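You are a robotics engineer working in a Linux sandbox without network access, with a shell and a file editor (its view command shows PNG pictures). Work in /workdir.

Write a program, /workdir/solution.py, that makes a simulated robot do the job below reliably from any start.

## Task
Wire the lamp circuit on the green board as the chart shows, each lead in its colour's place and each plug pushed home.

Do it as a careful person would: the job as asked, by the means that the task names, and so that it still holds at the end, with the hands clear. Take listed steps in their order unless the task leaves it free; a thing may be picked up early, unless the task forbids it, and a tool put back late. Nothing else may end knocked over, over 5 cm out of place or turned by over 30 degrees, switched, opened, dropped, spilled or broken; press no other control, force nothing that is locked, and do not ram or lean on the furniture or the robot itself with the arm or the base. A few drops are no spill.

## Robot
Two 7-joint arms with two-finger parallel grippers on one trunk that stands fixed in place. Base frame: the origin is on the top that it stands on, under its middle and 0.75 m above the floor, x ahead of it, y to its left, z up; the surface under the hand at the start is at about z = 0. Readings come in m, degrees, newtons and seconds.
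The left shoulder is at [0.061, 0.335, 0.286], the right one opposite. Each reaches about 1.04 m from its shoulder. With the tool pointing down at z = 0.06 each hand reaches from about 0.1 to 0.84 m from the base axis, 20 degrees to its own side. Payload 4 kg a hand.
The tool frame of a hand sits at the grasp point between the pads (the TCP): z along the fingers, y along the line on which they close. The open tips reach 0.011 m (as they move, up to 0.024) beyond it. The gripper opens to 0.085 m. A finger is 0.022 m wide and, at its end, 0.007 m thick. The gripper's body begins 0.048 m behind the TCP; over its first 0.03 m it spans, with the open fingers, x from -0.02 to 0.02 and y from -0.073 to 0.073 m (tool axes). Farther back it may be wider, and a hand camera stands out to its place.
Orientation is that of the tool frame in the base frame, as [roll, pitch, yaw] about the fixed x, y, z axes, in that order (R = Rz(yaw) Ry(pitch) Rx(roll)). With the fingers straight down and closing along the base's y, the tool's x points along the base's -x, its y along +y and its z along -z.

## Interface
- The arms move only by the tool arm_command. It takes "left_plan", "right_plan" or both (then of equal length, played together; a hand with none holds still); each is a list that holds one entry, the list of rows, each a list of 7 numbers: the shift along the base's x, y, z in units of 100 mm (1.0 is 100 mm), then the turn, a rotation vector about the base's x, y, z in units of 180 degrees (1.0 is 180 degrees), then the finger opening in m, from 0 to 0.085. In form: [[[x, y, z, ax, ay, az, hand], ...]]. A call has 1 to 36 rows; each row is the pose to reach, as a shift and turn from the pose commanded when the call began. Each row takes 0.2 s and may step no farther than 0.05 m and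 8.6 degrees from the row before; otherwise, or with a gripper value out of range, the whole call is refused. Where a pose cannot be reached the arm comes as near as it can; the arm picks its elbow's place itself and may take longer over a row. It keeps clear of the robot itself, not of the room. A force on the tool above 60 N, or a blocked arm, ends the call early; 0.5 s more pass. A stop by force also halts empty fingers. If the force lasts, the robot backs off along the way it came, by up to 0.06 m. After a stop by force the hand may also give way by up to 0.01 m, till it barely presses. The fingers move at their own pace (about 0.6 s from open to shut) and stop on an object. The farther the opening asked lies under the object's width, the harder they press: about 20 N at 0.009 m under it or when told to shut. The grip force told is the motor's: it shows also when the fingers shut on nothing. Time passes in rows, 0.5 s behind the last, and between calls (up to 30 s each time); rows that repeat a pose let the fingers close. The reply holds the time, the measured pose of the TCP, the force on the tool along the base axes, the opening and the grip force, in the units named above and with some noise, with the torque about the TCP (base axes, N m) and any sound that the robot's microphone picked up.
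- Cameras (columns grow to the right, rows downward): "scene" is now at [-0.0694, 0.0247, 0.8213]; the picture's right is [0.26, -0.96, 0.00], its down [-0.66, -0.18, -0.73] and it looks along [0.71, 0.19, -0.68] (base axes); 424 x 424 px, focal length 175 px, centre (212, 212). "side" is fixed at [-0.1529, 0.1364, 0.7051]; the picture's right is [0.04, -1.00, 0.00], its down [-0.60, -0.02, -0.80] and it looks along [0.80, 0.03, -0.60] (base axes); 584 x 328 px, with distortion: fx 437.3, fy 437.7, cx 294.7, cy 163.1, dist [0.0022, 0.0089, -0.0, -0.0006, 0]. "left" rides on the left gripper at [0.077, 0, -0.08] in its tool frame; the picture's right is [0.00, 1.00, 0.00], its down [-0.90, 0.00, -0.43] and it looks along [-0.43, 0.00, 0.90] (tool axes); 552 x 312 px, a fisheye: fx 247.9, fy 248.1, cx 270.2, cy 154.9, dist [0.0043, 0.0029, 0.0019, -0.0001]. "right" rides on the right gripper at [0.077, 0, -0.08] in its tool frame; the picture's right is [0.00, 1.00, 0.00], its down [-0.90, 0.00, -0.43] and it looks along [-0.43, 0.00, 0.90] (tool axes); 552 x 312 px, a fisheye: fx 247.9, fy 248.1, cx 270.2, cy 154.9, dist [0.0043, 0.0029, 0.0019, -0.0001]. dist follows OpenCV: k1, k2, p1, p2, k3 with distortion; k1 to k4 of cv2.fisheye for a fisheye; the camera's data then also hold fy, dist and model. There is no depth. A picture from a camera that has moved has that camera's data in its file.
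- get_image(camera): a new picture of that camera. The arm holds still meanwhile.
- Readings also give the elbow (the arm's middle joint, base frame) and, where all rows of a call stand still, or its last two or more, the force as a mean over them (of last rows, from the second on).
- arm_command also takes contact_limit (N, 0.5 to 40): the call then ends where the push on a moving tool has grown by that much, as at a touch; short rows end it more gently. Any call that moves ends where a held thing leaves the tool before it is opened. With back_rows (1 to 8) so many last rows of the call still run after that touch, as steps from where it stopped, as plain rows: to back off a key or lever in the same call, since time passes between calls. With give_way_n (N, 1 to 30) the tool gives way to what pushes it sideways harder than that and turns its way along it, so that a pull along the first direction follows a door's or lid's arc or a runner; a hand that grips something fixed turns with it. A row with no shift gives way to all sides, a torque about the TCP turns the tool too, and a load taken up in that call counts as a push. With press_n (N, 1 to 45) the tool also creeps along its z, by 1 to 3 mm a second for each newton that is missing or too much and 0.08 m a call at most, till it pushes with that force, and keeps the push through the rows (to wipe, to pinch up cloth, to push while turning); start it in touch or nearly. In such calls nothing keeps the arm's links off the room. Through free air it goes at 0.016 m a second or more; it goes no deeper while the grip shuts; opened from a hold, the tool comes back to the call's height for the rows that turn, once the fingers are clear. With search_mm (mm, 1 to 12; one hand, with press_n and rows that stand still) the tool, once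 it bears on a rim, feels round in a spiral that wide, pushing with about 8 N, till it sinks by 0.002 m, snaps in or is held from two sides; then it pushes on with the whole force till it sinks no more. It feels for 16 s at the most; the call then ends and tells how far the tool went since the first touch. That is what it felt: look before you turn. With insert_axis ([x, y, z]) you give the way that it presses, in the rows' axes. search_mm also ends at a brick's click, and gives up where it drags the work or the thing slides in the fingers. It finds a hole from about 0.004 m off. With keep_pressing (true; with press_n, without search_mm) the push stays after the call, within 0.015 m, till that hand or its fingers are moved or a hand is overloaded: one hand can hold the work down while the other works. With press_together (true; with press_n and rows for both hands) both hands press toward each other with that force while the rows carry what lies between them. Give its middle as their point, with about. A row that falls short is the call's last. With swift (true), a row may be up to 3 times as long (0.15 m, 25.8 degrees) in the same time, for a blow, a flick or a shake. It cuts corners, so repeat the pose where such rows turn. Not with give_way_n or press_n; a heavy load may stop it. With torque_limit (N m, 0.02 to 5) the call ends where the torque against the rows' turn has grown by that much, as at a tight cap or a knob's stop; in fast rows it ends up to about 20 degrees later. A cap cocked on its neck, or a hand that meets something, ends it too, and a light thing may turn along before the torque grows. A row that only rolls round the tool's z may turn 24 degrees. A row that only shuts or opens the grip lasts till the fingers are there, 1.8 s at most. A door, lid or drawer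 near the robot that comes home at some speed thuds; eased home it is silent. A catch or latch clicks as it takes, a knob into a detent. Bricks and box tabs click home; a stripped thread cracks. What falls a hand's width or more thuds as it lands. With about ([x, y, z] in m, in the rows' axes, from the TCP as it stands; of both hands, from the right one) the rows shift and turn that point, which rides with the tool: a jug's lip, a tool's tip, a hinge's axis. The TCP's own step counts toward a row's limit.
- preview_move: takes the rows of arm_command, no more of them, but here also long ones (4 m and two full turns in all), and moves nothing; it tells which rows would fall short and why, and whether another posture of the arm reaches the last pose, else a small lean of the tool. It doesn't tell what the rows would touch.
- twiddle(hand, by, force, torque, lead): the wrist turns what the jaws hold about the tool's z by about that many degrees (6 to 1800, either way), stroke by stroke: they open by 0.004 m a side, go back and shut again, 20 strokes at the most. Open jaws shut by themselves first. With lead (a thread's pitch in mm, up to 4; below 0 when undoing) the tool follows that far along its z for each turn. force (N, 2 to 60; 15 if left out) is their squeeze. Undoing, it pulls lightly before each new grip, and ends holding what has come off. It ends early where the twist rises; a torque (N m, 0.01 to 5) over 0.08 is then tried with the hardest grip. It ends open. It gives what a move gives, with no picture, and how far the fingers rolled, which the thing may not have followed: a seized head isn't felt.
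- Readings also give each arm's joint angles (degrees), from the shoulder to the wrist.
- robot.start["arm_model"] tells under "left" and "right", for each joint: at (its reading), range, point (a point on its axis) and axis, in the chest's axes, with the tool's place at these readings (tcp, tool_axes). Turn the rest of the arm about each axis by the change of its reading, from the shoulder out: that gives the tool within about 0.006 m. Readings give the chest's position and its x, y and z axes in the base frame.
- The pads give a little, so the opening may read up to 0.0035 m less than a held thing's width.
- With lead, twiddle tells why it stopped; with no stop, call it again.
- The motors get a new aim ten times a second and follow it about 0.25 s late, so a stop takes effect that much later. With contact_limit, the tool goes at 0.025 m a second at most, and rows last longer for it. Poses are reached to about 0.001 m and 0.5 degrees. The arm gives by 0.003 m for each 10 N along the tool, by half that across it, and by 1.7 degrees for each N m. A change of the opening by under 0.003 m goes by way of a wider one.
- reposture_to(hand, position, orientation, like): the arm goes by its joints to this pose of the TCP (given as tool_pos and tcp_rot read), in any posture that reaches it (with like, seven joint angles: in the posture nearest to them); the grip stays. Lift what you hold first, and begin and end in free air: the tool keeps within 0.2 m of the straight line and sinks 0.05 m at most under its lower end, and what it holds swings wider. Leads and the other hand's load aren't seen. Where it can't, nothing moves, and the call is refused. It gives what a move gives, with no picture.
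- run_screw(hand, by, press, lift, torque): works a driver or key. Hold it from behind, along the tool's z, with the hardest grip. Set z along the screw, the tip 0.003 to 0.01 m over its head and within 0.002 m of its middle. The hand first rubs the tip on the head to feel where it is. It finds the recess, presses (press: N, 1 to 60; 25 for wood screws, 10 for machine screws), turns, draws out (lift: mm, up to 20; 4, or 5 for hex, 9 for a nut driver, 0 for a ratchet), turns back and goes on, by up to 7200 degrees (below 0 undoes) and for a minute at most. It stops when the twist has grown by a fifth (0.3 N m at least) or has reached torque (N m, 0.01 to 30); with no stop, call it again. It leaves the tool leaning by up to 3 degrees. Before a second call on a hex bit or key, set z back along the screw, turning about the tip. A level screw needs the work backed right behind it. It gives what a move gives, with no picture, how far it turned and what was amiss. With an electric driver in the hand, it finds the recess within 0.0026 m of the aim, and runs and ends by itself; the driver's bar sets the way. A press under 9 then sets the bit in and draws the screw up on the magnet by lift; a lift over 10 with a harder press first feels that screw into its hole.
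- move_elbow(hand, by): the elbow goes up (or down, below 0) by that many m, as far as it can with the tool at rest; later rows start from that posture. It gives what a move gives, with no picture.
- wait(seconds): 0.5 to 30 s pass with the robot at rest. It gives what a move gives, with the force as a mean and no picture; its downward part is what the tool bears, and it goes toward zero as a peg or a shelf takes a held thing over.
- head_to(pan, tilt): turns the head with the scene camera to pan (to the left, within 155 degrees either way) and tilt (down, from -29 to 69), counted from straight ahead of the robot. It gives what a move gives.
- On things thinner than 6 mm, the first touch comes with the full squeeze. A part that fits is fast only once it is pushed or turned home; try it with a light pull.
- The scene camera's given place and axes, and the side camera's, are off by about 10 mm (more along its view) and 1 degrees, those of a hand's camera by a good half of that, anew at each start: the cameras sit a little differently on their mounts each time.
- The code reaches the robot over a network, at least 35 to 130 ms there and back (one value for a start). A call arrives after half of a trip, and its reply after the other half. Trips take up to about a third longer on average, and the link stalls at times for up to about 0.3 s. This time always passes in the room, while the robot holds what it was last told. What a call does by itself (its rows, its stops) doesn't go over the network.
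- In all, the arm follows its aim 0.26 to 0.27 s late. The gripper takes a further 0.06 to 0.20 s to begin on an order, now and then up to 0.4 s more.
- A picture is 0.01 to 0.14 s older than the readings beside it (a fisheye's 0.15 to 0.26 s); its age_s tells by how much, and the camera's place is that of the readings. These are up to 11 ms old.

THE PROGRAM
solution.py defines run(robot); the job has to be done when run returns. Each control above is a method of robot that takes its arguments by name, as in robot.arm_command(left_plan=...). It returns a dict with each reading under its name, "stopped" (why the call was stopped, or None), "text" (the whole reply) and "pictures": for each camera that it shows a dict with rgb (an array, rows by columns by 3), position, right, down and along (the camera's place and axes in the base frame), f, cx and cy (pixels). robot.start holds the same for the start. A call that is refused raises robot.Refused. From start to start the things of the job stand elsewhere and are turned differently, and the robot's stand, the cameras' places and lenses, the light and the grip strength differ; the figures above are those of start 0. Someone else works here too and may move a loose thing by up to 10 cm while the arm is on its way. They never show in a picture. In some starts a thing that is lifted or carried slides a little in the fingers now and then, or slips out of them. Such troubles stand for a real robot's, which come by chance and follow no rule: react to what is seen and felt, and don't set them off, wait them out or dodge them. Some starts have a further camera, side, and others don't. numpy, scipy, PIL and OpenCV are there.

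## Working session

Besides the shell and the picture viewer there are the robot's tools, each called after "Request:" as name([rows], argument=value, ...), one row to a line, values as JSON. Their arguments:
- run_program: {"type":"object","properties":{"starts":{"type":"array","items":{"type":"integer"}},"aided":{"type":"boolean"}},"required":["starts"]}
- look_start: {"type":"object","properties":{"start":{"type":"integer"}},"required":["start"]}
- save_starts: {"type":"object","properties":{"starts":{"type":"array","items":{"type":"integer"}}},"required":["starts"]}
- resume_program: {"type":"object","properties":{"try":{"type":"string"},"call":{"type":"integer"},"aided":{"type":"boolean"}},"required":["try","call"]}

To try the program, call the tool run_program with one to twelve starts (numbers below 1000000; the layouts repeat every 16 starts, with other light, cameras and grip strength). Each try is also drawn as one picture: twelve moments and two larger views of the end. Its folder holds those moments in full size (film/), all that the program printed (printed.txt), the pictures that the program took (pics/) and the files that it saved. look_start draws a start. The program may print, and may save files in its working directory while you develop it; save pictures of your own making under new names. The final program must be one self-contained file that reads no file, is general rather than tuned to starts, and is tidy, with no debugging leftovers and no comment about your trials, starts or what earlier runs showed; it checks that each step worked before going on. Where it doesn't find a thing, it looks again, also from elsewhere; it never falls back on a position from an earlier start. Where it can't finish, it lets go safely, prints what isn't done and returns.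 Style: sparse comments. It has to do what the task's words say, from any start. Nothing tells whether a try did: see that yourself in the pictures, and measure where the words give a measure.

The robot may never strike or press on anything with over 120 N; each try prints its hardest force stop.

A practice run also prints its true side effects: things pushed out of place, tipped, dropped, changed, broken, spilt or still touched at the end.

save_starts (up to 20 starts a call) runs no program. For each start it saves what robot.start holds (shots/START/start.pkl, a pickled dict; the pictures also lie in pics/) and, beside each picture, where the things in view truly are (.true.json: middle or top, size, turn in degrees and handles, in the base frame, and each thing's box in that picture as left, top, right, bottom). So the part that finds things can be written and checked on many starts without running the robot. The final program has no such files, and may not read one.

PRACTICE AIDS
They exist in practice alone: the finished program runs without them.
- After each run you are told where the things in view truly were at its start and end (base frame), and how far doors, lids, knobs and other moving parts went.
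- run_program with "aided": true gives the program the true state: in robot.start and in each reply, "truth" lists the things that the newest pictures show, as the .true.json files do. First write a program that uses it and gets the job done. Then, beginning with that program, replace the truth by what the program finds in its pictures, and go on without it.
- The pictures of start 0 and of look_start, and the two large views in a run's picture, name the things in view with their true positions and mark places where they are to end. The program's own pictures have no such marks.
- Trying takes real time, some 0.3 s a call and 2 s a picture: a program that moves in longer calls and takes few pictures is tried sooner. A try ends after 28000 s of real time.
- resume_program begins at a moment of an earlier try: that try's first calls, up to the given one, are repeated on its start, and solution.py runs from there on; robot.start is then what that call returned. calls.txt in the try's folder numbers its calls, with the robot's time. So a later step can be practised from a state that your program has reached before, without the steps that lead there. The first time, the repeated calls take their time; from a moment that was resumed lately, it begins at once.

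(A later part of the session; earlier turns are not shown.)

```bash
cd /workdir && cmp solution.py solution_clean_055.py && echo same && python3 -m py_compile solution.py && wc -l solution.py && grep -nE "open\(|pickle|truth|imwrite|\.save\(" solution.py | head
```

```text
same
1436 solution.py
```

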